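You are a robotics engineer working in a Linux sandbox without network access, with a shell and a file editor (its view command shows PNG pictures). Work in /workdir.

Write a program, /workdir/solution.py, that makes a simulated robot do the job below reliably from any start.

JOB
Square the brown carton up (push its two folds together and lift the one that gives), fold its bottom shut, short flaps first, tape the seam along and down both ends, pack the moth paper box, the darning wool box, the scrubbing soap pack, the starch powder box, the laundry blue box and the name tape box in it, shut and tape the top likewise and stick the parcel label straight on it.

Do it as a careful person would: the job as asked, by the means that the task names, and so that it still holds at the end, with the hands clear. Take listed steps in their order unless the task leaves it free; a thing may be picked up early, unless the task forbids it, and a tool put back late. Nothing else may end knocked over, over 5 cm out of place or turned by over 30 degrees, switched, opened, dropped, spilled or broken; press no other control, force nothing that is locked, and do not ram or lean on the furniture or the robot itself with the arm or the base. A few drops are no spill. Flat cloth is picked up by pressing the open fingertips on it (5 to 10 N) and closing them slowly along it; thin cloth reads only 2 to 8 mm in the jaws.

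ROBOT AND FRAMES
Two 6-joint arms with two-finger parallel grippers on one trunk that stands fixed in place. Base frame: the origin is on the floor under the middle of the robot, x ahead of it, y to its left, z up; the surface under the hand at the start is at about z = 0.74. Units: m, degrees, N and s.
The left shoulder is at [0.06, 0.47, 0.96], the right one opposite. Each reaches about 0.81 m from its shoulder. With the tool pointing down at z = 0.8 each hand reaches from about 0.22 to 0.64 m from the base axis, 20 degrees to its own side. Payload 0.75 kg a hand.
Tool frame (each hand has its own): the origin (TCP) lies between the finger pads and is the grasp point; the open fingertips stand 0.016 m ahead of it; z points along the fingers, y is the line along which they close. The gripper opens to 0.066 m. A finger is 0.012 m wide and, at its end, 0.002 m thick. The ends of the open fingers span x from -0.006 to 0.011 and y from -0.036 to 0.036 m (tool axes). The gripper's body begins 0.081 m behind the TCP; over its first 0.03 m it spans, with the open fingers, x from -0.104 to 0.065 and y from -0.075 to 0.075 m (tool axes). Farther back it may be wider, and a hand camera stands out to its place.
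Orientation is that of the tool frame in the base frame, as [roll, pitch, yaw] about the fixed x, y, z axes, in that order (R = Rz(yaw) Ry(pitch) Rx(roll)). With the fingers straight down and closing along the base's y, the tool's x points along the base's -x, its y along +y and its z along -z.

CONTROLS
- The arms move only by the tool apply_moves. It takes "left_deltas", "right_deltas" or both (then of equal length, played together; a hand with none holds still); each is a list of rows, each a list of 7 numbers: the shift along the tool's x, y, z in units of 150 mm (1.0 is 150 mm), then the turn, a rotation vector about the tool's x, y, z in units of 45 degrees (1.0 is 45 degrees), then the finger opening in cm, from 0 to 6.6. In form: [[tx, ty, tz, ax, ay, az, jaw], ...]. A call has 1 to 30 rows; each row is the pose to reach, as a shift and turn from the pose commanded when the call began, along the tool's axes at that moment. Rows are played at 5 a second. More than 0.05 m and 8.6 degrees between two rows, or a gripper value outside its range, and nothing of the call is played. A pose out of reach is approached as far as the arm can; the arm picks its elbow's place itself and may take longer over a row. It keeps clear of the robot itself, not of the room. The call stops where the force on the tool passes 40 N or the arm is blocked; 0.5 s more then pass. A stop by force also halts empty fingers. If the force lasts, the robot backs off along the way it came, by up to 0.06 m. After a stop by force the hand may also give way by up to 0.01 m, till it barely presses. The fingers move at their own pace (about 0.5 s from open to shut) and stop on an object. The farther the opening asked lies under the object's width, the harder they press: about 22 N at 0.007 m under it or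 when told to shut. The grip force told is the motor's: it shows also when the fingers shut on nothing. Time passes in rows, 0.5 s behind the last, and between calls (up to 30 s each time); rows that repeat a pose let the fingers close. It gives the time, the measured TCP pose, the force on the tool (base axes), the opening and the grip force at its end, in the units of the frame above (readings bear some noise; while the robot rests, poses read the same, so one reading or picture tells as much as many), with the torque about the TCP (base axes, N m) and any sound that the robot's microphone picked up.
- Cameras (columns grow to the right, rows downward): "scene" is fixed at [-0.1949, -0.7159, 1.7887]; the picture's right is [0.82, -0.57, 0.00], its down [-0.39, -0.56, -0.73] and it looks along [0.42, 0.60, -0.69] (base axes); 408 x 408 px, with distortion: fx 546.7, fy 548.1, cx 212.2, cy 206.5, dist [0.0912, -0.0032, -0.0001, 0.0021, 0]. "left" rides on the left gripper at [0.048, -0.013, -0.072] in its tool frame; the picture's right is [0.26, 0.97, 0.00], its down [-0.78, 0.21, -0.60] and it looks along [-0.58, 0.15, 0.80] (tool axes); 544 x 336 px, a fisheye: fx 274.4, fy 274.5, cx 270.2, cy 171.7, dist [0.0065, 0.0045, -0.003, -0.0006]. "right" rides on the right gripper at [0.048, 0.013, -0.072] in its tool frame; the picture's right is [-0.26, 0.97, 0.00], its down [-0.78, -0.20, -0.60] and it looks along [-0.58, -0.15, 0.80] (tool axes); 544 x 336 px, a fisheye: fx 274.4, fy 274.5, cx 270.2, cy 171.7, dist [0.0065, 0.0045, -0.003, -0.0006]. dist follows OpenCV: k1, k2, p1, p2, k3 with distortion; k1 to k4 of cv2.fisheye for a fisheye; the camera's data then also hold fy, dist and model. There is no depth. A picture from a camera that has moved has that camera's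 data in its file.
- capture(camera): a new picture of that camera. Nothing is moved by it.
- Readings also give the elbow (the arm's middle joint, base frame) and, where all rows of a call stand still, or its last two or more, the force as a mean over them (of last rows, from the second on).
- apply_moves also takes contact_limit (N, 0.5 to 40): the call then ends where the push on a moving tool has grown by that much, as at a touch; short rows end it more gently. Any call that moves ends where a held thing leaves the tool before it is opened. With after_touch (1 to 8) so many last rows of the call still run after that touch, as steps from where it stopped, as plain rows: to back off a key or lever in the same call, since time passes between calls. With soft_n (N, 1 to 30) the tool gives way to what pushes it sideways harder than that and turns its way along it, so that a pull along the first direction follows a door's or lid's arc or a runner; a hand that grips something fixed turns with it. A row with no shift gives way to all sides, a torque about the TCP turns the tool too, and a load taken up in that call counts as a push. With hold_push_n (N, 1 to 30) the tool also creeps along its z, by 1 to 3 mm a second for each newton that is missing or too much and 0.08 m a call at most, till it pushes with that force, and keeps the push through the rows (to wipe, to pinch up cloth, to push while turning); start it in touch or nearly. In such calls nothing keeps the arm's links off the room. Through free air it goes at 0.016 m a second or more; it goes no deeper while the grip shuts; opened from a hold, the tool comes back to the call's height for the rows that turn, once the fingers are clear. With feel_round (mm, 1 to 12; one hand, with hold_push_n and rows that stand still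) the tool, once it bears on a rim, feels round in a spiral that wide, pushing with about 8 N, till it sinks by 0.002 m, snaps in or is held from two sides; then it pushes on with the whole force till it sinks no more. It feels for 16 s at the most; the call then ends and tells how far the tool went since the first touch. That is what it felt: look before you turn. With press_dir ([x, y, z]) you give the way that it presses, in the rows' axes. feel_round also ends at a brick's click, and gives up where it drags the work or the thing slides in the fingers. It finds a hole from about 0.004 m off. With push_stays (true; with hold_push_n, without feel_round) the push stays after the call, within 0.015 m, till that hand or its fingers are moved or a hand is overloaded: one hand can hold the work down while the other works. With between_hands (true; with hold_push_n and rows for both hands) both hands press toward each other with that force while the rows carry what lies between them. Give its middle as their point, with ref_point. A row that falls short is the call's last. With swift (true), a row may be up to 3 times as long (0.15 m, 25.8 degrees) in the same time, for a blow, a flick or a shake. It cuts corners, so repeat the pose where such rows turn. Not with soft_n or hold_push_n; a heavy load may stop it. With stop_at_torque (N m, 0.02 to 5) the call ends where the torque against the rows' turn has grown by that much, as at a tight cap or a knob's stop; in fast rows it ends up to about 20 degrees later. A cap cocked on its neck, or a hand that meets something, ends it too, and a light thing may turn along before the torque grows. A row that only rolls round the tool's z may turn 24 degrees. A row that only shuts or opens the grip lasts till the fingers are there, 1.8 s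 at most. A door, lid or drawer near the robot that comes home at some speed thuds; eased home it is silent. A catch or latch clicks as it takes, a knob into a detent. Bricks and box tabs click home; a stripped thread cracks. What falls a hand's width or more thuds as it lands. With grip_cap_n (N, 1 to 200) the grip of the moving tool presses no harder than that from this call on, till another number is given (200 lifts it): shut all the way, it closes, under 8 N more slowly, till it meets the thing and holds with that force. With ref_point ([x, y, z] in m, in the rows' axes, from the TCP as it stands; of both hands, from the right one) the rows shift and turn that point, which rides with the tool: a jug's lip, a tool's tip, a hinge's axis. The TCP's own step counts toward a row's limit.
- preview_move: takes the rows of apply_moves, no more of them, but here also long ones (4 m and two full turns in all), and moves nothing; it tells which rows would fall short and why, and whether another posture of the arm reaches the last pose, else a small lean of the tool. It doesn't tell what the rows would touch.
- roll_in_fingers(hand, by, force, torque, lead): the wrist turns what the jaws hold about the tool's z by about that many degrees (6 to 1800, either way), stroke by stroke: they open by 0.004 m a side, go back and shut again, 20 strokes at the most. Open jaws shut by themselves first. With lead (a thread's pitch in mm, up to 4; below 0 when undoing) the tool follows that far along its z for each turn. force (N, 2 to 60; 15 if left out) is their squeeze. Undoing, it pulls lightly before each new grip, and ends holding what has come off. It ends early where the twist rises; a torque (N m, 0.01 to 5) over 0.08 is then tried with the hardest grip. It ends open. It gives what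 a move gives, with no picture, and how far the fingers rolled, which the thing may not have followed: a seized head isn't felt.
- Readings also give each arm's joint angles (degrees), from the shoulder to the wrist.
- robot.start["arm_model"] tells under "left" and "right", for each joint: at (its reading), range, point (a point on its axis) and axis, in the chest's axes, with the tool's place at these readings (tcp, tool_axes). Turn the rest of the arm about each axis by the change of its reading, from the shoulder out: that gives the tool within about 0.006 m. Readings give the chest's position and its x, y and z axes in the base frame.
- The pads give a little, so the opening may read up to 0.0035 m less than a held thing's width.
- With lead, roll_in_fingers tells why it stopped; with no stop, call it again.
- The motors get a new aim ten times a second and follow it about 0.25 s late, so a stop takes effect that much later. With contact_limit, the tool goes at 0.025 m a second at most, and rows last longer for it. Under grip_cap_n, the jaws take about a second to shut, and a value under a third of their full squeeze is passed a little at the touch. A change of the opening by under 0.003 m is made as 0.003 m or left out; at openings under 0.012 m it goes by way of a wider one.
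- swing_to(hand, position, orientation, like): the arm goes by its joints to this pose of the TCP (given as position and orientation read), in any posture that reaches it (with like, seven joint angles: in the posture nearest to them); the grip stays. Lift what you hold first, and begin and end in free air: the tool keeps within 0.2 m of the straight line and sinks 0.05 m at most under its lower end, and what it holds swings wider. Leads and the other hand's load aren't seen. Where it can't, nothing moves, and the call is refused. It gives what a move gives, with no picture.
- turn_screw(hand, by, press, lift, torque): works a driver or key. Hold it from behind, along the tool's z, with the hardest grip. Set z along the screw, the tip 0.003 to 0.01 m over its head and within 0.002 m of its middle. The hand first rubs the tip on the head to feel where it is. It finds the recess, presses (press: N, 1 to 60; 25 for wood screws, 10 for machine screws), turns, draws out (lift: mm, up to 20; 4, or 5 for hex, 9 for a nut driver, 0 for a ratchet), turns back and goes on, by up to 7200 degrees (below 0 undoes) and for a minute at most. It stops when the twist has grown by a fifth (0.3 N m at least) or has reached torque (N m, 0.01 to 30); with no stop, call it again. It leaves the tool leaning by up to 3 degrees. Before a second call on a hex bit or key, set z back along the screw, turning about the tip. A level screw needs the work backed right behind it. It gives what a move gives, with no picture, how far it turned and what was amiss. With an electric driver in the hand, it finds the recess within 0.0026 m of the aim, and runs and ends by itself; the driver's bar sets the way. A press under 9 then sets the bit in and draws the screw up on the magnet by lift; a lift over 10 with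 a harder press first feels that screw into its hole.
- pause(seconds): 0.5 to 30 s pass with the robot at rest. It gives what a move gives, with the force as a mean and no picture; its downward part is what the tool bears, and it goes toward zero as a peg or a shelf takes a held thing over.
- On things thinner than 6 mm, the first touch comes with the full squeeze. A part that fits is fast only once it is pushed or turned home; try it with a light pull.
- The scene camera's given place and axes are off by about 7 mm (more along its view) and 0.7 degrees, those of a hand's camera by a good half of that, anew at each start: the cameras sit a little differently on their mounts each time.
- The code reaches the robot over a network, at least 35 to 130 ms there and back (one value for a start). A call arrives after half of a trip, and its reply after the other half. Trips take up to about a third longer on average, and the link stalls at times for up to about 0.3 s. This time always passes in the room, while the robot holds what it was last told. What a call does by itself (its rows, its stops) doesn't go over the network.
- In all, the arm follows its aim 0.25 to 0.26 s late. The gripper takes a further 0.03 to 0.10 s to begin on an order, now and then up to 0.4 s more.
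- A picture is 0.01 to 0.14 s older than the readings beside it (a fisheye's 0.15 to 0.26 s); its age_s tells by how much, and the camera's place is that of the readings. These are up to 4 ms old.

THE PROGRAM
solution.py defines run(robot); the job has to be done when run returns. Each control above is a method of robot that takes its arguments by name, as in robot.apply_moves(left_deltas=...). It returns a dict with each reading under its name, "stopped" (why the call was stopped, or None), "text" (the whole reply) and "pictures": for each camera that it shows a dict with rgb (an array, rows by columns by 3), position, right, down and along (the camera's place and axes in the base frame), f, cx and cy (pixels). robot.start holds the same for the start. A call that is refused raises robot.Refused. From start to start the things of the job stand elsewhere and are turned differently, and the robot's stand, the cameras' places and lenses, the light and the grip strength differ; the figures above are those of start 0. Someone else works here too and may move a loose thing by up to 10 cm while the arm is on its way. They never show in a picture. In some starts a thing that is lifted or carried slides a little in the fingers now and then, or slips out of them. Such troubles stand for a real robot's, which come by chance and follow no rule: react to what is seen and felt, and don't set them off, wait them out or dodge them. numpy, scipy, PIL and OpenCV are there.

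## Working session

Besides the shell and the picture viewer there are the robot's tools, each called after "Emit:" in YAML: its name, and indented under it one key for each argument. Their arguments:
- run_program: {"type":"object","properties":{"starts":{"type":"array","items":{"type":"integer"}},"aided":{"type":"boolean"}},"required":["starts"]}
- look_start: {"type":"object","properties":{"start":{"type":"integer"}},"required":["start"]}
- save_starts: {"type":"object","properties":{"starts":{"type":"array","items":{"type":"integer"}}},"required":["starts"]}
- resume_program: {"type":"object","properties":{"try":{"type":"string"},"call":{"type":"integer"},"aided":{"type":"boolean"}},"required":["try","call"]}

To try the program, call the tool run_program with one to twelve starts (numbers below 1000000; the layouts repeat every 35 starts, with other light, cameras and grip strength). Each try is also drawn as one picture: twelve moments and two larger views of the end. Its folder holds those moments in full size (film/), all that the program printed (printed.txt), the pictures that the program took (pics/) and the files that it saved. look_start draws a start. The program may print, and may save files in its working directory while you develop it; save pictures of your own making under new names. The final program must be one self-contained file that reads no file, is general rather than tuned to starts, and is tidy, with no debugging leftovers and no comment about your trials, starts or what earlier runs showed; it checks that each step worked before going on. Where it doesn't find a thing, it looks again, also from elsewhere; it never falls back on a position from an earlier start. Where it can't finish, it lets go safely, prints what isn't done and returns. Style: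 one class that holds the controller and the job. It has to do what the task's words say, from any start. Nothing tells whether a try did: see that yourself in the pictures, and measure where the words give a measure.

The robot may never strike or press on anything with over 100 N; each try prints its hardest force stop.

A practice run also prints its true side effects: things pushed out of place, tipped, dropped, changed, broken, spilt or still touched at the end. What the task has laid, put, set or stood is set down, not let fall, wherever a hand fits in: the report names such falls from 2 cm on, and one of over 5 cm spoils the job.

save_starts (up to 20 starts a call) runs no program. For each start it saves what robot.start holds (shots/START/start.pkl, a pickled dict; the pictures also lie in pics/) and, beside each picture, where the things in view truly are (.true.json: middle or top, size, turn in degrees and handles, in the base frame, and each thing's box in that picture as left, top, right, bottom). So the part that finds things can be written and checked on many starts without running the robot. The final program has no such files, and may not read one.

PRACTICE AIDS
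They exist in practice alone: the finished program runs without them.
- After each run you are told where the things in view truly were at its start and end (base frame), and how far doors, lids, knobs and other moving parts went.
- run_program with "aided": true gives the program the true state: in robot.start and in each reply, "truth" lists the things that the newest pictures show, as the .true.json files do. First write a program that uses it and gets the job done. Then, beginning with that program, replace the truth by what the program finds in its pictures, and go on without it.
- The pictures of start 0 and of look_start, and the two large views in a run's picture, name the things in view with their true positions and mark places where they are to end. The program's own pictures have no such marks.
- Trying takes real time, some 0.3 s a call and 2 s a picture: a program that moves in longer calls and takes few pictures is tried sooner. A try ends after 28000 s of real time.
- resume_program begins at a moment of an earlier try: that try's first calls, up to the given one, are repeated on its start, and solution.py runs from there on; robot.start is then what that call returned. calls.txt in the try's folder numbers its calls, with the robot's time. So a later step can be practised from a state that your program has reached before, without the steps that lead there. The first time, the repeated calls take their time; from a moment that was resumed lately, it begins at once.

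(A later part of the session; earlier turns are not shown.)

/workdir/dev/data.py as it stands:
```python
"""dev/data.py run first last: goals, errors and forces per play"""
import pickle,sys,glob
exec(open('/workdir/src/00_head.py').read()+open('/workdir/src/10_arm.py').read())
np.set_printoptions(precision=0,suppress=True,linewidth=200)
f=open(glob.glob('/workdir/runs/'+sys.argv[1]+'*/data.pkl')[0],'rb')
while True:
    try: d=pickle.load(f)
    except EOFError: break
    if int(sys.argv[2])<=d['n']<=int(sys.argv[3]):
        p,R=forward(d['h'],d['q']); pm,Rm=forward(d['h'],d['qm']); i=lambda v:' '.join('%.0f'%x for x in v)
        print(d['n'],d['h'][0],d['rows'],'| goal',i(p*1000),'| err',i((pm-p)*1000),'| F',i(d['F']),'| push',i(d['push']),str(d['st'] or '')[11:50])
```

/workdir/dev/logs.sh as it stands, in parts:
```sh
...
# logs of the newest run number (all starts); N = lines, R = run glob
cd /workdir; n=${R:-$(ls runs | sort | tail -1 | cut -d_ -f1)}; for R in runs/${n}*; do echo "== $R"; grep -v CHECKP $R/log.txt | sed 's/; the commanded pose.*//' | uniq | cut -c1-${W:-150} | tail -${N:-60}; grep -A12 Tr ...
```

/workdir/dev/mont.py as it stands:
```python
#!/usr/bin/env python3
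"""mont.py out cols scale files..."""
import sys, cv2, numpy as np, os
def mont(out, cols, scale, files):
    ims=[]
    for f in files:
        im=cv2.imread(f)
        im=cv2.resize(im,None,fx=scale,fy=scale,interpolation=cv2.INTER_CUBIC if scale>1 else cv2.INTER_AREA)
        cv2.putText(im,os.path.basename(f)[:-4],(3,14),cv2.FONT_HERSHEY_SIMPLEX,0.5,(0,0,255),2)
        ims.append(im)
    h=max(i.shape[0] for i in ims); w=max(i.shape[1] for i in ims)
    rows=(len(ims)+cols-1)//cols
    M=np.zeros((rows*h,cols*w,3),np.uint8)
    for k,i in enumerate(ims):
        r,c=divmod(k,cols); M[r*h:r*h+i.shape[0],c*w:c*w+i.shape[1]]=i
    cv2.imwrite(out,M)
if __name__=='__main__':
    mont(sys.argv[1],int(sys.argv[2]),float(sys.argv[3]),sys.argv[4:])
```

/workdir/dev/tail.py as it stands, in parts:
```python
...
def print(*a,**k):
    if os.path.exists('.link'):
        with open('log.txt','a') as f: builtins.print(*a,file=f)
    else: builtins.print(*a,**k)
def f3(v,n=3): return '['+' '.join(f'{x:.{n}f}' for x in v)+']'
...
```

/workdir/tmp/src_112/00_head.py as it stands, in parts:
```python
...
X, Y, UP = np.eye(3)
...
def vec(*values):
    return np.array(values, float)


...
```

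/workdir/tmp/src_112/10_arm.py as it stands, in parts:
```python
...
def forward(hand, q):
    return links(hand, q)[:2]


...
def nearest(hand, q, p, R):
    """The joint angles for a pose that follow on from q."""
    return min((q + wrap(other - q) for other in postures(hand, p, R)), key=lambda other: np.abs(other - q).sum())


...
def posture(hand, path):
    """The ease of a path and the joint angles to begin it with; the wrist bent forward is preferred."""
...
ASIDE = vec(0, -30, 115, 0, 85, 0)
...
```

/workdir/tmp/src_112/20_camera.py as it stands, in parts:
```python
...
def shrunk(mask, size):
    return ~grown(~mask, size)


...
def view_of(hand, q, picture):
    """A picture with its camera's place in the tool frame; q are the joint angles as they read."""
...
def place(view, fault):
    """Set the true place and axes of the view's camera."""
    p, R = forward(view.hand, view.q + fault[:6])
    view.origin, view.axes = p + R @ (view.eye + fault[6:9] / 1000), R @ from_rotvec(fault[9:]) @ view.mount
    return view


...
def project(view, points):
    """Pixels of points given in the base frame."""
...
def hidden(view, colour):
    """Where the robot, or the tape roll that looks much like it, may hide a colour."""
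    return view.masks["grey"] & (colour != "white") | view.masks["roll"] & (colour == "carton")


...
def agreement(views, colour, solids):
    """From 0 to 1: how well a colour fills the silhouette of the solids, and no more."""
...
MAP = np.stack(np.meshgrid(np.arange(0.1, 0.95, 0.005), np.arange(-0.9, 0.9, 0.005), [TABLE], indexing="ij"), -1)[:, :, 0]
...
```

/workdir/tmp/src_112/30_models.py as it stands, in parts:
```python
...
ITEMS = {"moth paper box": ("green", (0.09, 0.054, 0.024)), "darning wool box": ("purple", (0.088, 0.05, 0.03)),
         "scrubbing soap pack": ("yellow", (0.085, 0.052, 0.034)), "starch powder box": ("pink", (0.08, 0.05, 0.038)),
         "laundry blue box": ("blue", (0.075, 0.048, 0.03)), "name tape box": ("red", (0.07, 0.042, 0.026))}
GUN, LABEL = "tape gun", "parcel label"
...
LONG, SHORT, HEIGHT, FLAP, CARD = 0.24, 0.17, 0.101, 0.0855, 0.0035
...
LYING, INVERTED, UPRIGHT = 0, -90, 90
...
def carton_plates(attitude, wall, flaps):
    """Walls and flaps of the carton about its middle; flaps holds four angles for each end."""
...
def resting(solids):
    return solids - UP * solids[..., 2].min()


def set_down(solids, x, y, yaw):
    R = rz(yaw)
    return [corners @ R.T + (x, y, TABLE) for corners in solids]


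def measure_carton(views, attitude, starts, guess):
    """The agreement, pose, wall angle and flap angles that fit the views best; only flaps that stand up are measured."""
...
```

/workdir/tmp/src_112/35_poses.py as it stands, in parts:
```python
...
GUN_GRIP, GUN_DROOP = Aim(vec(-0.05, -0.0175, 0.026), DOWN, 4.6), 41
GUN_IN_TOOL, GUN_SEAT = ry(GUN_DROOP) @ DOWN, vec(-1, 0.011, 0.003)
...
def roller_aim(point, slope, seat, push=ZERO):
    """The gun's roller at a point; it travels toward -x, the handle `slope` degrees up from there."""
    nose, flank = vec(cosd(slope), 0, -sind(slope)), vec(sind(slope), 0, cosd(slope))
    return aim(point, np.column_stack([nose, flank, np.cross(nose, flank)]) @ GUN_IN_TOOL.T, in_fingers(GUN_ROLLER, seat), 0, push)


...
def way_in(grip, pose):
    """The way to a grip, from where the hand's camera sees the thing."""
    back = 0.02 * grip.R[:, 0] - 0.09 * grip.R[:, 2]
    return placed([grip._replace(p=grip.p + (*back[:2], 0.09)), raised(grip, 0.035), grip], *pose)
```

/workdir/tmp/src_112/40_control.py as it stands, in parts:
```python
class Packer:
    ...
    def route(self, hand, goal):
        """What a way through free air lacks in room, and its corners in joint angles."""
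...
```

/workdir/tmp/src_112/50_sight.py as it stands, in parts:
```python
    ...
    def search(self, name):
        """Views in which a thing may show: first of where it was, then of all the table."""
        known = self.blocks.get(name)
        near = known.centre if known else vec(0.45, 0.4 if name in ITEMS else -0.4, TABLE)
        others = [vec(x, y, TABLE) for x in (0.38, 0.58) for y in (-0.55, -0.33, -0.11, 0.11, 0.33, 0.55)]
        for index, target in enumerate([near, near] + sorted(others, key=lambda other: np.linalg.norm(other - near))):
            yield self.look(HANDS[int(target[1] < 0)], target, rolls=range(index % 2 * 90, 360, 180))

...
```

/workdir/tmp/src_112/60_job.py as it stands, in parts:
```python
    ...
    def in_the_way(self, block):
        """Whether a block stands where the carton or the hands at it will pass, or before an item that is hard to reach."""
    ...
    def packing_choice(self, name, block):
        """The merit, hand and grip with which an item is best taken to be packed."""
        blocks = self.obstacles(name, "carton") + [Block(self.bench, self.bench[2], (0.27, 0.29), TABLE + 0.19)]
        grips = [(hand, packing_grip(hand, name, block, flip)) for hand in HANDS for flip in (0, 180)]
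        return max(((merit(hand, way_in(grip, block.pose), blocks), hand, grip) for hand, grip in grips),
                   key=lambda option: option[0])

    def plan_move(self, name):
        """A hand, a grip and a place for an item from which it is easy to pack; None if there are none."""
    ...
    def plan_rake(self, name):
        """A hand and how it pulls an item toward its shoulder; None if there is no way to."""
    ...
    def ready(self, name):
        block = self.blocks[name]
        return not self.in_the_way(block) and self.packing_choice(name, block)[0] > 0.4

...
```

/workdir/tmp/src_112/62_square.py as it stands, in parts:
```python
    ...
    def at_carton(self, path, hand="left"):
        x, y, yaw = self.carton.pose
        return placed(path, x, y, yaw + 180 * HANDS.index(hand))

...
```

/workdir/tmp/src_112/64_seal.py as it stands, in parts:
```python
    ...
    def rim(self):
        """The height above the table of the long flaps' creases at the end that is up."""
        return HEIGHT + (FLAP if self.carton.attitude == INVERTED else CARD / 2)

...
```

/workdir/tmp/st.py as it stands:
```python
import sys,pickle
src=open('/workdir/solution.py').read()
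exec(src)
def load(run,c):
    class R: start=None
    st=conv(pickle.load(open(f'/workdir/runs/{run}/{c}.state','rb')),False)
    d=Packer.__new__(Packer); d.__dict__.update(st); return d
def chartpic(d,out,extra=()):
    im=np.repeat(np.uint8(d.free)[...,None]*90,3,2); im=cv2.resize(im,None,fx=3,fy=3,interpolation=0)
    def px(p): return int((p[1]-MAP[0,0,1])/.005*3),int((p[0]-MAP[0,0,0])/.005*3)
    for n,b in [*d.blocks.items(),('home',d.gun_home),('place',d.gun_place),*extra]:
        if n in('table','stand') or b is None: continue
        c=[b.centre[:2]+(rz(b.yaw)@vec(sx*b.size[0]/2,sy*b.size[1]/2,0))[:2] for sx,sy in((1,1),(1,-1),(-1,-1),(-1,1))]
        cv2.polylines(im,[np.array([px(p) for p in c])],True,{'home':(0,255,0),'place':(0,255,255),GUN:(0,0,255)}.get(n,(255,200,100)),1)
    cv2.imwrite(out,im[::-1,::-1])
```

View /workdir/tmp/m.png

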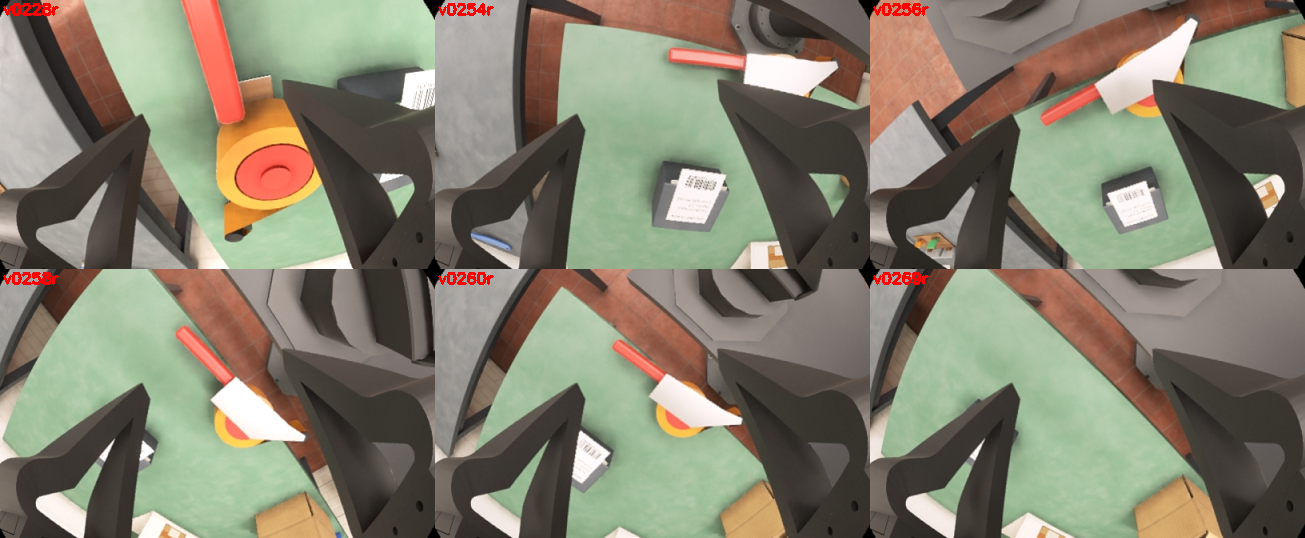

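```bash
cd /workdir; cat > tmp/rt.py <<'E'
exec(open('/workdir/tmp/st.py').read())
import glob
for run in ('112_start71','112_start77','112_start87','112_start94'):
    f=sorted(glob.glob(f'runs/{run}/c*.state'),key=lambda f:int(f.split('/c')[-1][:-6]))
    log=open(f'runs/{run}/log.txt').read(); c=re.search(r'tape_end (\d+)',log)[1]
    d=load(run,'c'+c); g=d.blocks[GUN]; a=d.arm['right']; d.arm['left'].q=ASIDE
    P=way_in(GUN_GRIP,g.pose); q=posture('right',P)[1]; a.q=nearest('right',q,P[2].p+.21*UP,P[2].R); a.jaw=0
    a.held=vec((0.2, 0, 0), (0.2, -0.04, 0), (0.1, 0.07, 0), (0.1, -0.045, 0), (-0.1, 0, 0)) @ GUN_IN_TOOL.T
    at=lambda x,z,slope=105: d.at_carton(roller_aim(vec(x,-0.011, d.rim() + CARD / 2 + z), slope, GUN_SEAT))
    goal=posture('right',[at(0.17, 0.06), at(0.15, -0.037), at(0.09, -0.037), at(0.107, 0.03, 95), at(-0.022, 0.01, 98)])[1]
    lack,way=d.route('right',goal); print(run,f3(g.pose),'edge',MAP[d.free][:,0].min(),'lack',lack); [print('   ',f3(w,0)) for w in way]
    for u,v in zip(way,way[1:]):
        if np.abs(u-v).max()>1:
            print('  ',*[f3((lambda p,R:p+R@(0.085*GUN_IN_TOOL[:,0]))(*forward('right',q)),2) for q in np.linspace(u,v,5)])
E
python3 tmp/rt.py; sed -n 95,104p runs/112_start83/log.txt | cut -c1-150; python3 - <<'E'
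exec(open('/workdir/tmp/st.py').read())
d=load('112_start83','c447'); n='moth paper box'; b=d.blocks[n]; print(d.blocks['board'],d.bench,d.stranded,d.packing_choice(n,b)[0],d.in_the_way(b),d.plan_move(n),d.plan_rake(n))
for k in ITEMS: print(k,f3(d.blocks[k].pose),d.ready(k),'%.2f'%d.packing_choice(k,d.blocks[k])[0])
chartpic(d,'tmp/m.png')
E
```

```text
112_start71 [0.514 -0.601 -0.057] edge 0.27500000000000013 lack 0
    [-20 15 86 0 79 -20]
    [-20 15 86 0 79 -20]
    [-20 15 86 0 79 -20]
    [47 -17 100 -30 55 -121]
    [47 -17 100 -30 55 -121]
   [0.53 -0.62 0.92] [0.55 -0.48 0.97] [0.51 -0.36 1.01] [0.45 -0.27 1.05] [0.39 -0.21 1.09]
112_start77 [0.604 -0.386 -44.921] edge 0.22500000000000012 lack 0
    [12 32 60 0 88 57]
    [12 32 60 0 88 57]
    [12 32 60 0 88 57]
    [40 -27 98 -19 49 -135]
    [40 -15 98 -19 49 -135]
   [0.60 -0.41 0.92] [0.61 -0.31 1.02] [0.54 -0.23 1.10] [0.45 -0.21 1.15] [0.39 -0.24 1.18]
   [0.39 -0.24 1.18] [0.39 -0.23 1.16] [0.40 -0.22 1.14] [0.41 -0.22 1.12] [0.41 -0.21 1.09]
112_start87 [0.453 -0.632 -30.265] edge 0.3200000000000002 lack 0
    [-24 5 101 0 75 6]
    [-24 5 101 0 75 6]
    [-24 5 101 0 75 6]
    [45 -17 100 -27 53 -124]
    [45 -17 100 -27 53 -124]
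   [0.46 -0.65 0.92] [0.51 -0.52 0.97] [0.50 -0.39 1.01] [0.45 -0.28 1.05] [0.40 -0.22 1.09]
112_start94 [0.604 -0.479 29.804] edge 0.2200000000000001 lack 0
    [-6 32 59 0 89 -35]
    [-6 32 59 0 89 -35]
    [-6 32 59 0 89 -35]
    [43 -18 101 -24 51 -130]
    [43 -18 101 -24 51 -130]
   [0.62 -0.49 0.92] [0.59 -0.38 0.98] [0.53 -0.30 1.03] [0.46 -0.25 1.06] [0.40 -0.22 1.09]
--- pack call 447 t=1055
  carton 451 [0.380 0.015] -86 wall 90 [2 2 -2 0] views 2
   T  C[0.296 0.007 0.792] yaw93.0 tilt90 in[0.383 0.012 0.748] y93 lewa=89 ribo=90 riwa=89
  carton 464 [0.378 0.016] -87 wall 89 [-23 1 -23 1] views 2
   T  C[0.297 0.010 0.792] yaw92.0 tilt90 bato=-26 frto=-24 in[0.383 0.013 0.748] y92 lebo=90 lewa=89 riwa=89
  put_in moth paper box 464
Mishap: the moth paper box is out of reach.
--- let_go call 464 t=1091
  carton 468 [0.378 0.016] -87 wall 89 [-23 1 -23 0] views 2
   T  C[0.297 0.010 0.792] yaw92.0 tilt90 bato=-26 frto=-24 in[0.383 0.013 0.748] y92 lebo=90 lewa=89 riwa=89
Block(centre=array([ 0.915 , -0.0975]), yaw=0, size=(0.3, np.float64(0.3350000000000003)), top=1.07) [ 3.8e-01  1.5e-02 -8.6e+01] {'name tape box', 'moth paper box'} -0.578796269726132 False None None
moth paper box [0.586 0.278 66.795] False -0.58
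darning wool box [0.330 0.360 67.834] True 0.97
scrubbing soap pack [0.480 0.540 -20.538] True 1.00
starch powder box [0.574 0.442 46.812] True 1.00
laundry blue box [0.390 0.464 -23.297] True 1.00
name tape box [0.540 0.300 70.498] False -1.00
```

View /workdir/tmp/m.png

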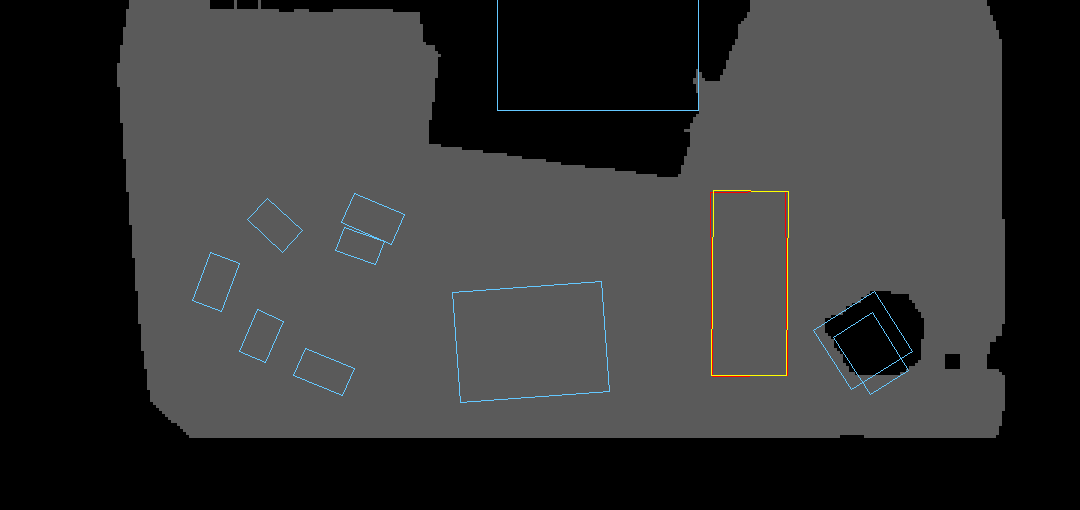

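```bash
cd /workdir; grep -n -B7 -A3 "ran into" runs/112_start94/log.txt | cut -c1-170; grep -E "tape_end|seat|caught|taped" runs/112_start94/log.txt | cut -c1-100 | tr '\n' '|'; echo; grep -n -B6 -A2 "blocked;" runs/112_start104/log.txt | cut -c1-170 | head -24; grep -n -B5 "not gripped" runs/112_start73/log.txt | cut -c1-150; for s in 73 76 77 87 97 99 104; do grep -E "tape_end|seat" runs/112_start$s/log.txt | sed 's/  tape_end [0-9]*//; s/  seat [0-9]*//' | tr '\n' ' '; echo; done
```

```text
37-  carton 163 [0.386 0.015] -85 wall 88 [-0 -1 2 -0] views 2
38-   T  C[0.301 0.008 0.876] yaw-84.0 tilt90 in[0.388 0.017 0.921] y-84 lewa=88 riwa=88
39-  carton 176 [0.389 0.020] -92 wall 94 [-24 1 -25 0] views 2
40-   T  C[0.304 0.017 0.876] yaw-92.0 tilt90 babo=-26 bawa=87 frbo=-25 in[0.391 0.014 0.921] y-92 lewa=93 riwa=93
41-  carton 188 [0.395 0.020] -90 wall 90 [-44 90 -37 90] views 2
42-   T  C[0.305 0.018 0.876] yaw-92.0 tilt90 babo=-26 bawa=88 frbo=-24 in[0.391 0.016 0.921] y-92 lebo=94 lewa=92 ribo=91 riwa=92
43-  >> 194 stopped in row 22 (right hand): the force on the tool passed its limit at 41 N (the readings are from after the stop); the commanded pose is now the m
44:Mishap: a hand ran into something.
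45---- let_go call 194 t=508
46-  carton 203 [0.499 -0.009] -105 wall 90 [-16 90 -43 90] views 2
47-   T  C[0.425 0.012 0.876] yaw-103.0 tilt90 babo=24 bawa=92 frbo=-18 in[0.510 -0.007 0.921] y-103 lebo=93 lewa=88 ribo=91 riwa=88
  taped 421 right False|  tape_end 421 (0, 0)|  seat 436 [-3.875 0.005 -0.005]|  taped 464 right True|  taped 468 left False|  taped 506 right False|  tape_end 506 (0, 0)|  seat 522 [-3.517 0.005 -0.004]|  taped 551 right True|  taped 553 left True|  taped 822 right False|  tape_end 822 (0, 0)|  seat 838 [-3.735 0.005 -0.003]|  taped 865 right True|  taped 869 left False|  taped 903 right False|  tape_end 903 (0, 0)|  seat 918 [-3.457 0.004 -0.001]|Mishap: the roller caught on the edge.|  taped 961 right False|  tape_end 961 (0, 0)|  seat 976 [-4.267 0.005 -0.000]|Mishap: the roller caught on the edge.|  taped 1023 right False|  tape_end 1023 (0, 0)|  seat 1037 [-4.088 0.005 0.000]|Mishap: the roller caught on the edge.|  taped 1069 right False|  tape_end 1069 (0, 0)|  seat 1084 [-5.925 0.005 0.000]|Mishap: the roller caught on the edge.|  taped 1125 right False|  tape_end 1125 (0, 0)|  seat 1140 [-3.000 0.004 -0.001]|Mishap: the roller caught on the edge.|  taped 1172 right False|  tape_end 1172 (0, 0)|  seat 1188 [-4.094 0.004 -0.002]|  taped 1215 right True|  taped 1217 left True|
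27-  carton 180 [0.391 -0.078] -90 wall 91 [0 0 0 0] views 2
28-   T  bawa=88 in[0.350 -0.079 0.828] y-89 lewa=92 riwa=92
29-  carton 199 [0.385 0.021] -84 wall 88 [1 -5 3 1] views 2
30-   T  C[0.296 0.009 0.876] yaw-84.0 tilt90 in[0.382 0.018 0.921] y-84 lewa=88 riwa=88
31-CHECKPOINT c199 call 199
32---- fold_flaps call 199 t=531
33:  >> 200 stopped in row 3 (left hand): the arm was blocked; the commanded pose is now the measured one
34:Mishap: the left arm was held up on its way: stopped in row 3 (left hand): the arm was blocked; the commanded pose is now the measured one.
35---- let_go call 200 t=536
36-  carton 204 [0.382 0.021] -85 wall 89 [-0 -5 1 1] views 2
90-  carton 425 [0.375 0.009] -85 wall 91 [-25 2 -26 1] views 2
91-   T  C[0.291 0.005 0.792] yaw95.0 tilt90 bato=-30 frto=-25 in[0.377 0.013 0.748] y95 lebo=90 lewa=91 riwa=91
92-  put_in moth paper box 425
93-  see 428 moth pap NONE
94-  see 430 moth pap ok [0.451 0.603] -132 err [4 -2] 0 
95:Mishap: the moth paper box was not gripped.
 (0, 0)  [0.278 0.012 0.007]  (0, 0)  [1.916 0.014 0.004]  (0, 0)  [0.095 0.015 0.006]  (0, 0)  [1.102 0.013 0.005] 
 (0, 0)  [-1.493 0.006 -0.003]  (0, 0)  [-2.554 0.009 -0.002]  (0, 0)  [-0.400 0.009 -0.005]  (0, 0.006)  [-2.577 0.010 -0.002]  (0, 0.006)  [-0.719 0.011 -0.005] 
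 (0, 0)  [-3.871 0.005 0.001]  (0, 0)  [-2.417 0.004 -0.001]  (0, 0)  [-3.554 0.005 0.000]  (0, 0)  [-2.710 0.004 -0.000] 
 (0, 0)  [0.291 0.008 -0.003]  (0, 0)  [-1.943 0.009 -0.001]  (0, 0)  [-2.886 0.011 0.001]  (0, 0)  (0, 0)  [-1.492 0.008 -0.001] 
 (0, 0)  [-0.937 0.002 0.007]  (0, 0)  [-1.449 0.005 0.009]  (0, 0)  [-1.553 0.008 0.008]  (0, 0)  [1.741 0.010 0.004] 
 (0, 0)  [-2.246 0.003 0.003]  (0, 0)  [-1.158 0.004 0.003]  (0, 0)  [-1.710 0.006 0.003]  (0, 0)  [-1.749 0.004 0.003] 
 (0, 0)  [-3.812 0.004 -0.001]  (0, 0)  [-1.575 0.004 -0.004]  (0, 0)  [-2.893 0.009 -0.002]  (0, 0)  [-1.285 0.008 -0.004] 
```

```bash
cd /workdir; cat > tmp/wb.py <<'E'
import cv2,glob,numpy as np,os
seen=set(); R=[]
for run in sorted(glob.glob('runs/*_start*'),reverse=True):
    st=run.split('start')[1]
    fs=sorted(glob.glob(run+'/v00[0-5]*.png'))
    if st in seen or len(fs)<18: continue
    seen.add(st); o=[]
    for h in 'lr':
        M=[]
        for f in [f for f in fs if f[-5]==h][:10]:
            rgb=cv2.imread(f)[::4,::4,::-1].astype(np.float32)/255; H,S,V=cv2.split(cv2.cvtColor(rgb,cv2.COLOR_RGB2HSV))
            m=(H>65)&(H<185)&(S>.1)&(V>.25); M.append([*np.median(rgb[m]/rgb[m][:,1:2],0)[[0,2]],np.median(V[m]),m.mean()])
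        M=np.array(M); o.append('%.3f %.3f v%.2f sd %.3f %.3f n%.2f'%(*np.median(M,0)[:3],*M.std(0)[:2],M[:,3].min())); R.append(np.median(M,0))
    print(st.rjust(4),' | '.join(o))
print(np.median(R,0),np.std(R,0))
E
python3 tmp/wb.py
```

```text
  99 0.730 0.853 v0.61 sd 0.005 0.004 n0.14 | 0.861 0.799 v0.66 sd 0.011 0.010 n0.14
  97 0.777 0.816 v0.48 sd 0.006 0.006 n0.18 | 0.847 0.780 v0.61 sd 0.015 0.014 n0.17
  94 0.793 0.860 v0.59 sd 0.006 0.004 n0.15 | 0.756 0.888 v0.59 sd 0.004 0.005 n0.16
  87 0.795 0.816 v0.59 sd 0.006 0.004 n0.14 | 0.797 0.827 v0.59 sd 0.003 0.004 n0.16
  83 0.757 0.864 v0.56 sd 0.010 0.008 n0.17 | 0.739 0.923 v0.61 sd 0.004 0.003 n0.14
  77 0.765 0.872 v0.61 sd 0.008 0.008 n0.13 | 0.791 0.849 v0.60 sd 0.005 0.004 n0.13
  76 0.823 0.811 v0.57 sd 0.006 0.004 n0.15 | 0.807 0.819 v0.65 sd 0.003 0.003 n0.17
  73 0.813 0.813 v0.57 sd 0.008 0.007 n0.16 | 0.820 0.815 v0.55 sd 0.015 0.016 n0.14
  71 0.816 0.796 v0.63 sd 0.006 0.005 n0.18 | 0.846 0.801 v0.69 sd 0.009 0.009 n0.15
  70 0.798 0.821 v0.61 sd 0.006 0.006 n0.17 | 0.821 0.803 v0.70 sd 0.012 0.011 n0.20
 104 0.830 0.826 v0.86 sd 0.003 0.003 n0.14 | 0.822 0.825 v0.65 sd 0.005 0.006 n0.14
 102 0.822 0.818 v0.66 sd 0.006 0.004 n0.19 | 0.911 0.724 v0.64 sd 0.009 0.006 n0.19
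  69 0.817 0.791 v0.53 sd 0.006 0.006 n0.18 | 0.884 0.763 v0.65 sd 0.007 0.005 n0.19
  66 0.830 0.785 v0.58 sd 0.006 0.005 n0.11 | 0.840 0.795 v0.69 sd 0.007 0.008 n0.15
  64 0.886 0.770 v0.62 sd 0.006 0.005 n0.13 | 0.857 0.789 v0.64 sd 0.006 0.006 n0.17
  59 0.782 0.807 v0.75 sd 0.006 0.005 n0.17 | 0.855 0.778 v0.62 sd 0.012 0.013 n0.16
  54 0.796 0.820 v0.61 sd 0.007 0.007 n0.17 | 0.815 0.818 v0.64 sd 0.005 0.004 n0.15
  45 0.813 0.784 v0.58 sd 0.003 0.002 n0.13 | 0.851 0.770 v0.60 sd 0.007 0.005 n0.17
  44 0.820 0.812 v0.55 sd 0.006 0.004 n0.16 | 0.820 0.820 v0.64 sd 0.003 0.004 n0.14
  41 0.855 0.798 v0.57 sd 0.006 0.004 n0.12 | 0.863 0.776 v0.55 sd 0.003 0.002 n0.17
  57 0.816 0.807 v0.57 sd 0.005 0.004 n0.17 | 0.868 0.788 v0.66 sd 0.010 0.008 n0.12
  48 0.812 0.807 v0.57 sd 0.006 0.004 n0.18 | 0.863 0.797 v0.61 sd 0.005 0.003 n0.13
  40 0.794 0.833 v0.67 sd 0.009 0.007 n0.14 | 0.794 0.833 v0.55 sd 0.005 0.004 n0.12
  36 0.822 0.828 v0.61 sd 0.007 0.006 n0.16 | 0.874 0.793 v0.63 sd 0.004 0.004 n0.16
  35 0.842 0.812 v0.55 sd 0.007 0.006 n0.17 | 0.844 0.822 v0.67 sd 0.004 0.004 n0.21
   5 0.796 0.805 v0.64 sd 0.008 0.006 n0.16 | 0.815 0.808 v0.61 sd 0.006 0.004 n0.13
   3 0.829 0.779 v0.60 sd 0.005 0.004 n0.17 | 0.864 0.755 v0.59 sd 0.013 0.011 n0.16
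  28 0.865 0.771 v0.61 sd 0.007 0.005 n0.17 | 0.801 0.818 v0.57 sd 0.013 0.014 n0.17
  22 0.772 0.841 v0.56 sd 0.005 0.004 n0.14 | 0.804 0.835 v0.68 sd 0.010 0.007 n0.12
  16 0.746 0.859 v0.59 sd 0.008 0.009 n0.14 | 0.776 0.846 v0.60 sd 0.008 0.006 n0.11
  13 0.810 0.826 v0.55 sd 0.008 0.007 n0.16 | 0.833 0.806 v0.67 sd 0.004 0.002 n0.14
   1 0.832 0.798 v0.52 sd 0.004 0.004 n0.18 | 0.860 0.769 v0.66 sd 0.004 0.002 n0.16
   0 0.755 0.857 v0.54 sd 0.005 0.006 n0.17 | 0.781 0.839 v0.73 sd 0.008 0.006 n0.20
   2 0.773 0.857 v0.54 sd 0.012 0.009 n0.12 | 0.755 0.868 v0.64 sd 0.011 0.008 n0.12
[0.81671794 0.81247331 0.60784316 0.22115721] [0.03798119 0.03311038 0.05907327 0.02189817]
```

```bash
cd /workdir; python3 dev/data.py 112_start94 189 196 | cut -c1-130; echo; python3 dev/data.py 112_start94 921 930 | cut -c1-130|grep " r ";  echo; python3 dev/data.py 112_start94 841 850 | cut -c1-130|grep " r "; echo;  python3 dev/data.py 112_start94 1191 1200 | cut -c1-130|grep " r "; sed -n '/taped 869/,/taped 1217/p' runs/112_start94/log.txt | grep -E "carton|T  C" | cut -c1-110 | head -8; python3 dev/data.py 112_start104 195 203 | cut -c1-130; python3 dev/mont.py tmp/m.png 4 0.6 runs/112_start94/v018[68]*.png runs/112_start104/v019[79]*.png $(ls runs/112_start94/v09[5-6]*.png | tail -4)
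```

```text
189 l 15 | goal 569 16 1044 | err 3 2 1 | F -6 4 -2 | push 0 0 0 
190 r 8 | goal 214 24 1038 | err 2 0 -3 | F 0 -0 1 | push 0 0 0 
191 l 2 | goal 569 16 984 | err 1 1 7 | F 8 -4 6 | push 0 0 0 
191 r 2 | goal 214 24 978 | err -6 3 12 | F -3 -3 10 | push 0 0 0 
192 l 2 | goal 569 16 984 | err 3 1 8 | F -1 3 6 | push 0 0 0 
192 r 2 | goal 214 24 978 | err -6 3 8 | F -5 -2 13 | push 0 0 0 
193 l 2 | goal 569 16 984 | err 3 1 9 | F 4 -0 11 | push 0 0 0 
193 r 2 | goal 214 24 978 | err -6 3 6 | F -7 -2 14 | push 0 0 0 
195 l 6 | goal 426 45 1051 | err -1 -4 -5 | F 0 -0 -3 | push 0 0 0 
196 l 9 | goal 376 159 1149 | err 0 -4 -3 | F 4 -2 1 | push 0 0 0 

923 r 4 | goal 368 -218 987 | err -3 2 0 | F 1 0 -2 | push 0 0 0 
924 r 2 | goal 368 -218 987 | err -1 2 -1 | F -1 -0 -2 | push 0 0 0 
925 r 2 | goal 368 -218 987 | err 1 -2 -1 | F -1 -2 -4 | push 0 0 0 
926 r 20 | goal 369 -156 1022 | err 6 -12 -5 | F 1 -5 -8 | push 0 0 0 
927 r 3 | goal 368 -218 1022 | err -1 -1 -1 | F 2 3 -4 | push 0 0 0 
928 r 2 | goal 368 -218 987 | err 1 -1 1 | F -0 1 -3 | push 0 0 0 
929 r 2 | goal 368 -218 987 | err 0 -1 -1 | F 1 1 -3 | push 0 0 0 
930 r 2 | goal 368 -218 987 | err -1 0 -3 | F 1 1 -3 | push 0 0 0 

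843 r 4 | goal 376 -225 988 | err -2 1 -2 | F -0 1 -2 | push 0 0 0 
844 r 2 | goal 376 -225 988 | err 0 0 1 | F 0 1 -5 | push 0 0 0 
845 r 20 | goal 374 -163 1023 | err 5 -9 -5 | F 0 -5 -6 | push 0 0 0 
846 r 24 | goal 372 -112 1048 | err 1 -0 3 | F -0 -3 3 | push 0 0 -7 
847 r 15 | goal 368 -25 1045 | err 0 0 3 | F -1 -5 4 | push 0 0 -7 
848 r 10 | goal 370 -65 1147 | err 0 1 1 | F 0 2 -5 | push 0 0 0 
849 r 8 | goal 379 -285 1167 | err 1 -1 -1 | F 2 2 -2 | push 0 0 0 

1192 r 4 | goal 387 -209 987 | err -2 1 -1 | F 1 -0 -2 | push 0 0 0 
1193 r 2 | goal 387 -209 987 | err -0 1 -1 | F -1 1 -3 | push 0 0 0 
1194 r 2 | goal 387 -209 987 | err -0 -1 0 | F 0 1 -7 | push 0 0 0 
1195 r 20 | goal 383 -147 1022 | err 8 -13 -4 | F 1 -3 -6 | push 0 0 0 
1196 r 24 | goal 380 -96 1048 | err 4 -2 3 | F -1 -4 4 | push 0 0 -7 
1197 r 15 | goal 374 -9 1045 | err 5 -2 3 | F 0 -4 3 | push 0 0 -7 
1198 r 10 | goal 376 -49 1146 | err 3 -1 3 | F -0 0 -7 | push 0 0 0 
1199 r 8 | goal 391 -269 1166 | err 1 -3 0 | F 1 3 -2 | push 0 0 0 
  carton 883 [0.391 0.025] -113 wall 89 [90 88 90 88] views 2
   T  C[0.474 -0.007 0.792] yaw-112.0 tilt90 bato=90 bawa=91 frto=90 in[0.394 0.025 0.748] y-112 lebo=90 leto=
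  carton 899 [0.373 0.020] -91 wall 88 [90 88 90 88] views 2
   T  C[0.468 0.022 0.792] yaw-87.0 tilt90 bato=90 bawa=91 frto=90 in[0.382 0.017 0.748] y-87 lebo=90 leto=90 
  carton 957 [0.370 0.030] -88 wall 89 [90 88 90 88] views 2
   T  C[0.460 0.034 0.792] yaw-87.0 tilt90 bato=90 bawa=91 frto=90 in[0.373 0.029 0.748] y-87 lebo=90 leto=90 
  carton 1005 [0.362 0.043] -88 wall 89 [90 88 90 88] views 2
   T  C[0.452 0.048 0.792] yaw-87.0 tilt90 bato=90 bawa=91 frto=90 in[0.366 0.043 0.748] y-87 lebo=90 leto=90 
195 l 47 | goal 259 188 1107 | err 1 -3 4 | F 6 2 2 | push 0 0 0 
198 r 49 | goal 264 -161 1108 | err 4 1 3 | F 2 2 2 | push 0 0 0 
200 l 3 | goal 260 192 1106 | err -0 0 -0 | F 1 1 -0 | push 0 0 0 row 3 (left hand): the arm was blocked;
201 l 3 | goal 261 192 1107 | err 1 -1 -0 | F -2 2 -2 | push 0 0 0 
203 r 8 | goal 345 -184 1111 | err 1 -0 -1 | F -2 -1 -1 | push 0 0 0 
```

View /workdir/tmp/m.png

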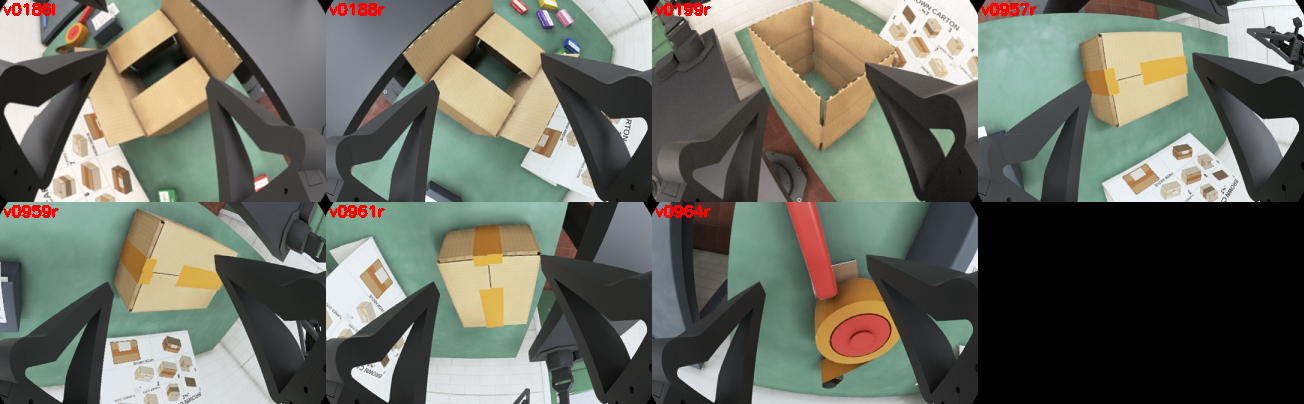

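```bash
cd /workdir; for r in "930 936" "979 986" "1040 1048" "1087 1095" "1143 1150"; do python3 dev/data.py 112_start94 $r | cut -c1-90|grep " r " | tail -5; echo; done; cat > tmp/vw.py <<'E'
exec(open('/workdir/tmp/st.py').read())
def view(f,fault=None):
    k=pickle.load(open(f[:-4]+'.pkl','rb')); pic=dict(k['pic'],rgb=cv2.imread(f)[:,:,::-1].copy())
    v=place(view_of(k['hand'],k['q'],pic),k['fault'] if fault is None else fault[k['hand']]); v.truth=k['truth']; v.bgr=cv2.imread(f); v.f=f; return v
def over(v,colour,solids):
    im=v.bgr.copy(); m=v.masks[colour]; im[m&~shrunk(m,3)]=(0,0,255); im[hidden(v,colour)]//=2
    for c in solids: cv2.polylines(im,[cv2.convexHull(np.int32(project(v,c)))],True,(255,0,0),1)
    return im
E
python3 - <<'E'
exec(open('/workdir/tmp/vw.py').read())
V=[view(f'runs/112_start94/v0{n}.png') for n in ('186l','188r')]
fl=np.zeros((2,4)); fl[0]=(-24,90,-25,90)
sc,pose,wall,flaps=measure_carton(V,INVERTED,[(.389,.020,-92,94)],fl); print(sc,pose,wall,flaps)
S=set_down(resting(carton_plates(INVERTED,wall,flaps)),*pose)
T=set_down(resting(carton_plates(INVERTED,92,fl)),.391,.016,-92); print(agreement(V,'carton',T))
cv2.imwrite('tmp/m.png',np.vstack([np.hstack([over(v,'carton',s) for v in V]) for s in (S,T)]))
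E
```

```text
932 r 3 | goal 368 -218 1022 | err -1 -1 -3 | F 1 2 -4 | push 0 0 0 
933 r 2 | goal 358 -218 987 | err -1 1 -1 | F 1 1 -3 | push 0 0 0 
934 r 2 | goal 358 -218 987 | err -1 -0 -1 | F 1 2 -4 | push 0 0 0 
935 r 2 | goal 358 -218 987 | err 0 -1 -0 | F 0 1 -6 | push 0 0 0 
936 r 20 | goal 359 -153 1022 | err 10 -13 -4 | F 1 -5 -6 | push 0 0 0 

982 r 2 | goal 384 -208 988 | err -1 1 -1 | F 2 3 -5 | push 0 0 0 
983 r 2 | goal 384 -208 988 | err -1 -1 -0 | F 2 1 -5 | push 0 0 0 
984 r 20 | goal 381 -146 1023 | err 6 -11 -4 | F 1 -4 -7 | push 0 0 0 
985 r 3 | goal 384 -208 1023 | err -0 -1 -1 | F 2 4 -4 | push 0 0 0 
986 r 2 | goal 384 -208 988 | err 1 -2 0 | F 0 0 -2 | push 0 0 0 

1044 r 2 | goal 398 -223 988 | err 1 1 2 | F 0 0 -5 | push 0 0 0 
1045 r 20 | goal 394 -161 1023 | err 6 -10 -4 | F 0 -5 -7 | push 0 0 0 
1046 r 3 | goal 398 -223 1023 | err 1 -1 -0 | F 2 3 -5 | push 0 0 0 
1047 r 2 | goal 398 -223 988 | err 2 -1 -0 | F -0 2 -4 | push 0 0 0 
1048 r 2 | goal 398 -223 988 | err 0 0 0 | F 2 2 -4 | push 0 0 0 

1090 r 2 | goal 392 -209 987 | err -1 1 -2 | F 0 1 -3 | push 0 0 0 
1091 r 2 | goal 392 -209 987 | err 1 -1 -0 | F 1 0 -6 | push 0 0 0 
1092 r 20 | goal 388 -147 1022 | err 8 -12 -4 | F 1 -4 -8 | push 0 0 0 
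1093 r 24 | goal 386 -97 1048 | err 16 -18 2 | F 0 -10 5 | push 0 0 -7 
1094 r 4 | goal 392 -209 1054 | err 2 -2 -0 | F 2 2 -4 | push 0 0 0 

1146 r 2 | goal 393 -222 987 | err -2 2 -0 | F -1 0 -2 | push 0 0 0 
1147 r 2 | goal 393 -222 987 | err 1 -1 -2 | F -1 -0 -4 | push 0 0 0 
1148 r 20 | goal 389 -160 1022 | err 8 -11 -2 | F 1 -4 -8 | push 0 0 0 
1149 r 3 | goal 393 -222 1022 | err 1 -2 1 | F 2 3 -4 | push 0 0 0 
1150 r 2 | goal 393 -222 987 | err 2 -3 0 | F -0 1 -3 | push 0 0 0 

0.8620090415163204 [ 3.93975101e-01  1.99040316e-02 -9.00492965e+01] 90.22926035065143 [[-42.62281433  90.         -35.95490637  90.        ]
 [  0.           0.           0.           0.        ]]
0.6645523808726869
```

View /workdir/tmp/m.png

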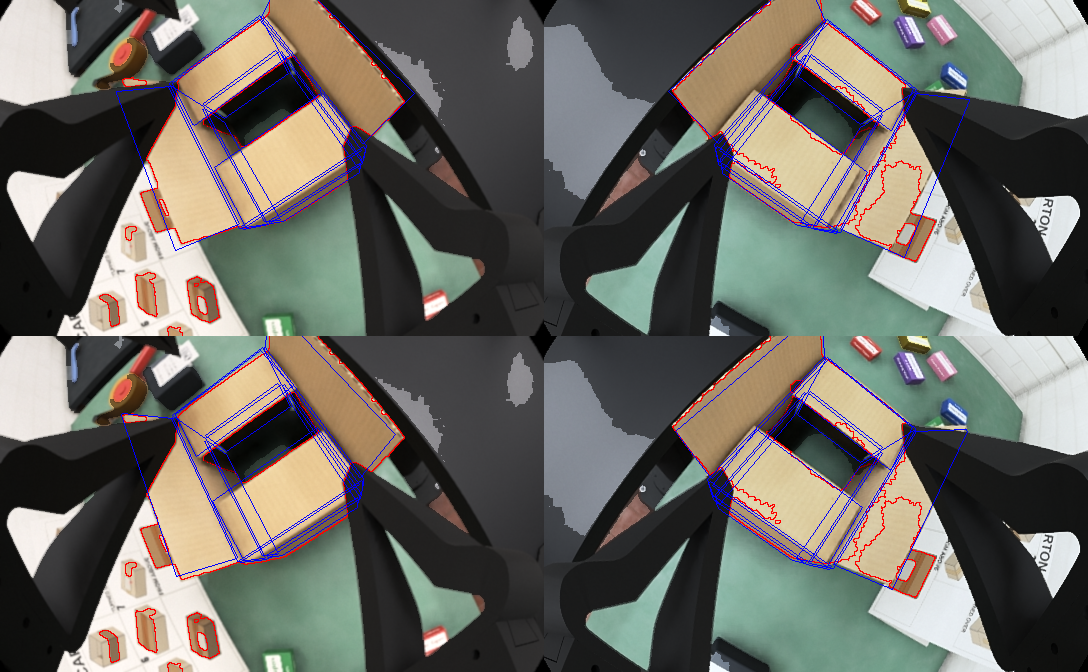

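```bash
cd /workdir; python3 - <<'E'
exec(open('/workdir/tmp/vw.py').read())
V=[view(f'runs/112_start94/v0{n}.png') for n in ('174l','176r','186l','188r')]
for v in V:
    print(f3(v.origin),f3(v.q,0),[(t['name'][13:],t['now'],t['centre']) for t in v.truth if 'bottom flap' in t['name'] and ('front' in t['name'] or 'back' in t['name'])])
fl=np.zeros((2,4)); fl[0]=(-24,0,-26,0)
T=set_down(resting(carton_plates(INVERTED,92,fl)),.391,.014,-92)
cv2.imwrite('tmp/m.png',np.hstack([over(v,'carton',T) for v in V[:2]]))
E
```

```text
[0.244 0.102 1.237] [53 13 55 16 99 56] [('front bottom flap', -24.6, [0.286, 0.017, 0.966]), ('back bottom flap', -26.2, [0.497, 0.02, 0.966])]
[0.348 -0.237 1.179] [19 1 100 59 78 37] [('front bottom flap', -24.6, [0.286, 0.017, 0.966]), ('back bottom flap', -26.2, [0.497, 0.02, 0.966])]
[0.358 0.190 1.232] [25 6 77 48 86 65] [('back bottom flap', -26.2, [0.497, 0.019, 0.966]), ('front bottom flap', -24.5, [0.287, 0.019, 0.966])]
[0.364 -0.149 1.230] [32 12 69 43 84 67] [('front bottom flap', -24.5, [0.287, 0.019, 0.966]), ('back bottom flap', -26.2, [0.497, 0.019, 0.966])]
```

View /workdir/tmp/m.png

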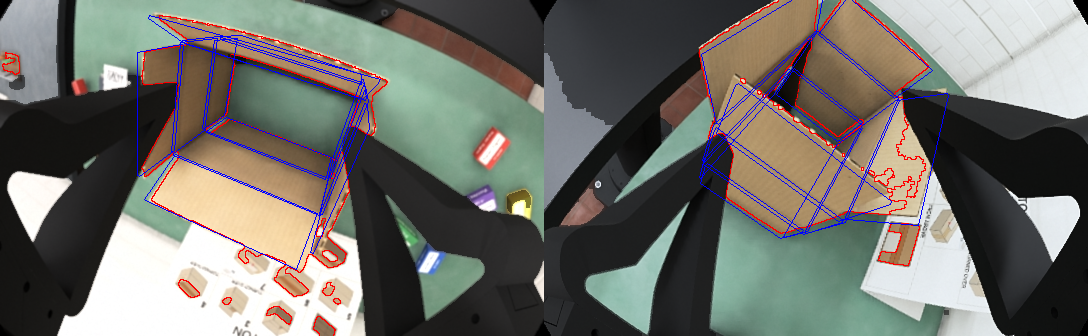

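```bash
cd /workdir; python3 - <<'E'
exec(open('/workdir/tmp/vw.py').read())
V=[view(f'runs/112_start94/v0{n}.png') for n in ('186l','188r')]
fl=np.zeros((2,4)); fl[0]=(-24.5,92,-26.2,92)
T=set_down(resting(carton_plates(INVERTED,92,fl)),.391,.016,-92); O=[]
for v in V:
    im=v.bgr.copy()
    for t in v.truth:
        p=project(v,vec(*(t.get('centre') or t['top']))); cv2.circle(im,tuple(np.int32(p)),2,(0,0,255),-1)
    for c in T[[1,7]]: cv2.polylines(im,[cv2.convexHull(np.int32(project(v,c)))],True,(255,0,0),1)
    O.append(im)
print([t for t in V[0].truth if 'front bottom' in t['name']]); print(T[1].mean(0),T[7].mean(0))
cv2.imwrite('tmp/m.png',cv2.resize(np.hstack(O),None,fx=1.4,fy=1.4))
E
grep -h -A1 "^  carton" runs/112_start{73,76,77,87,97,99,104,83}/log.txt | grep -B1 -E "babo=-|bato=-" | grep -v '^--' | paste - - | sed -E 's/.*wall [0-9]+ (\[[^]]*\]).*(ba[bt]o=-[0-9]+).*(fr[bt]o=-?[0-9]+).*/\1 \2 \3/' | grep " 90" | tr '\n' '|' | cut -c1-900
```

```text
[-32 90 -34 90] babo=-28 frbo=-26|[-23 48 -30 90] bato=-30 frto=-24|[-23 90 -29 90] babo=-28 frbo=-25|[-32 62 -20 90] bato=-28 frto=-23|[-26 90 -25 90] babo=-25 frbo=-26|[-33 62 -17 90] bato=-26 frto=-22|[-29 90 -24 90] babo=-27 frbo=-23|[-30 62 -22 90] bato=-28 frto=-24|[-24 90 -28 90] babo=-27 frbo=-25|[-24 62 -25 90] bato=-28 frto=-22|[-35 90 -13 90] babo=-26 frbo=-26|[-29 62 -22 90] bato=-38 frto=-17|[-14 90 -33 90] babo=-33 frbo=-13|[-34 62 -20 90] bato=-26 frto=-24|[-31 90 -31 90] babo=-35 frbo=-29|Traceback (most recent call last):
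  File "<stdin>", line 9, in <module>
TypeError: list indices must be integers or slices, not list
```

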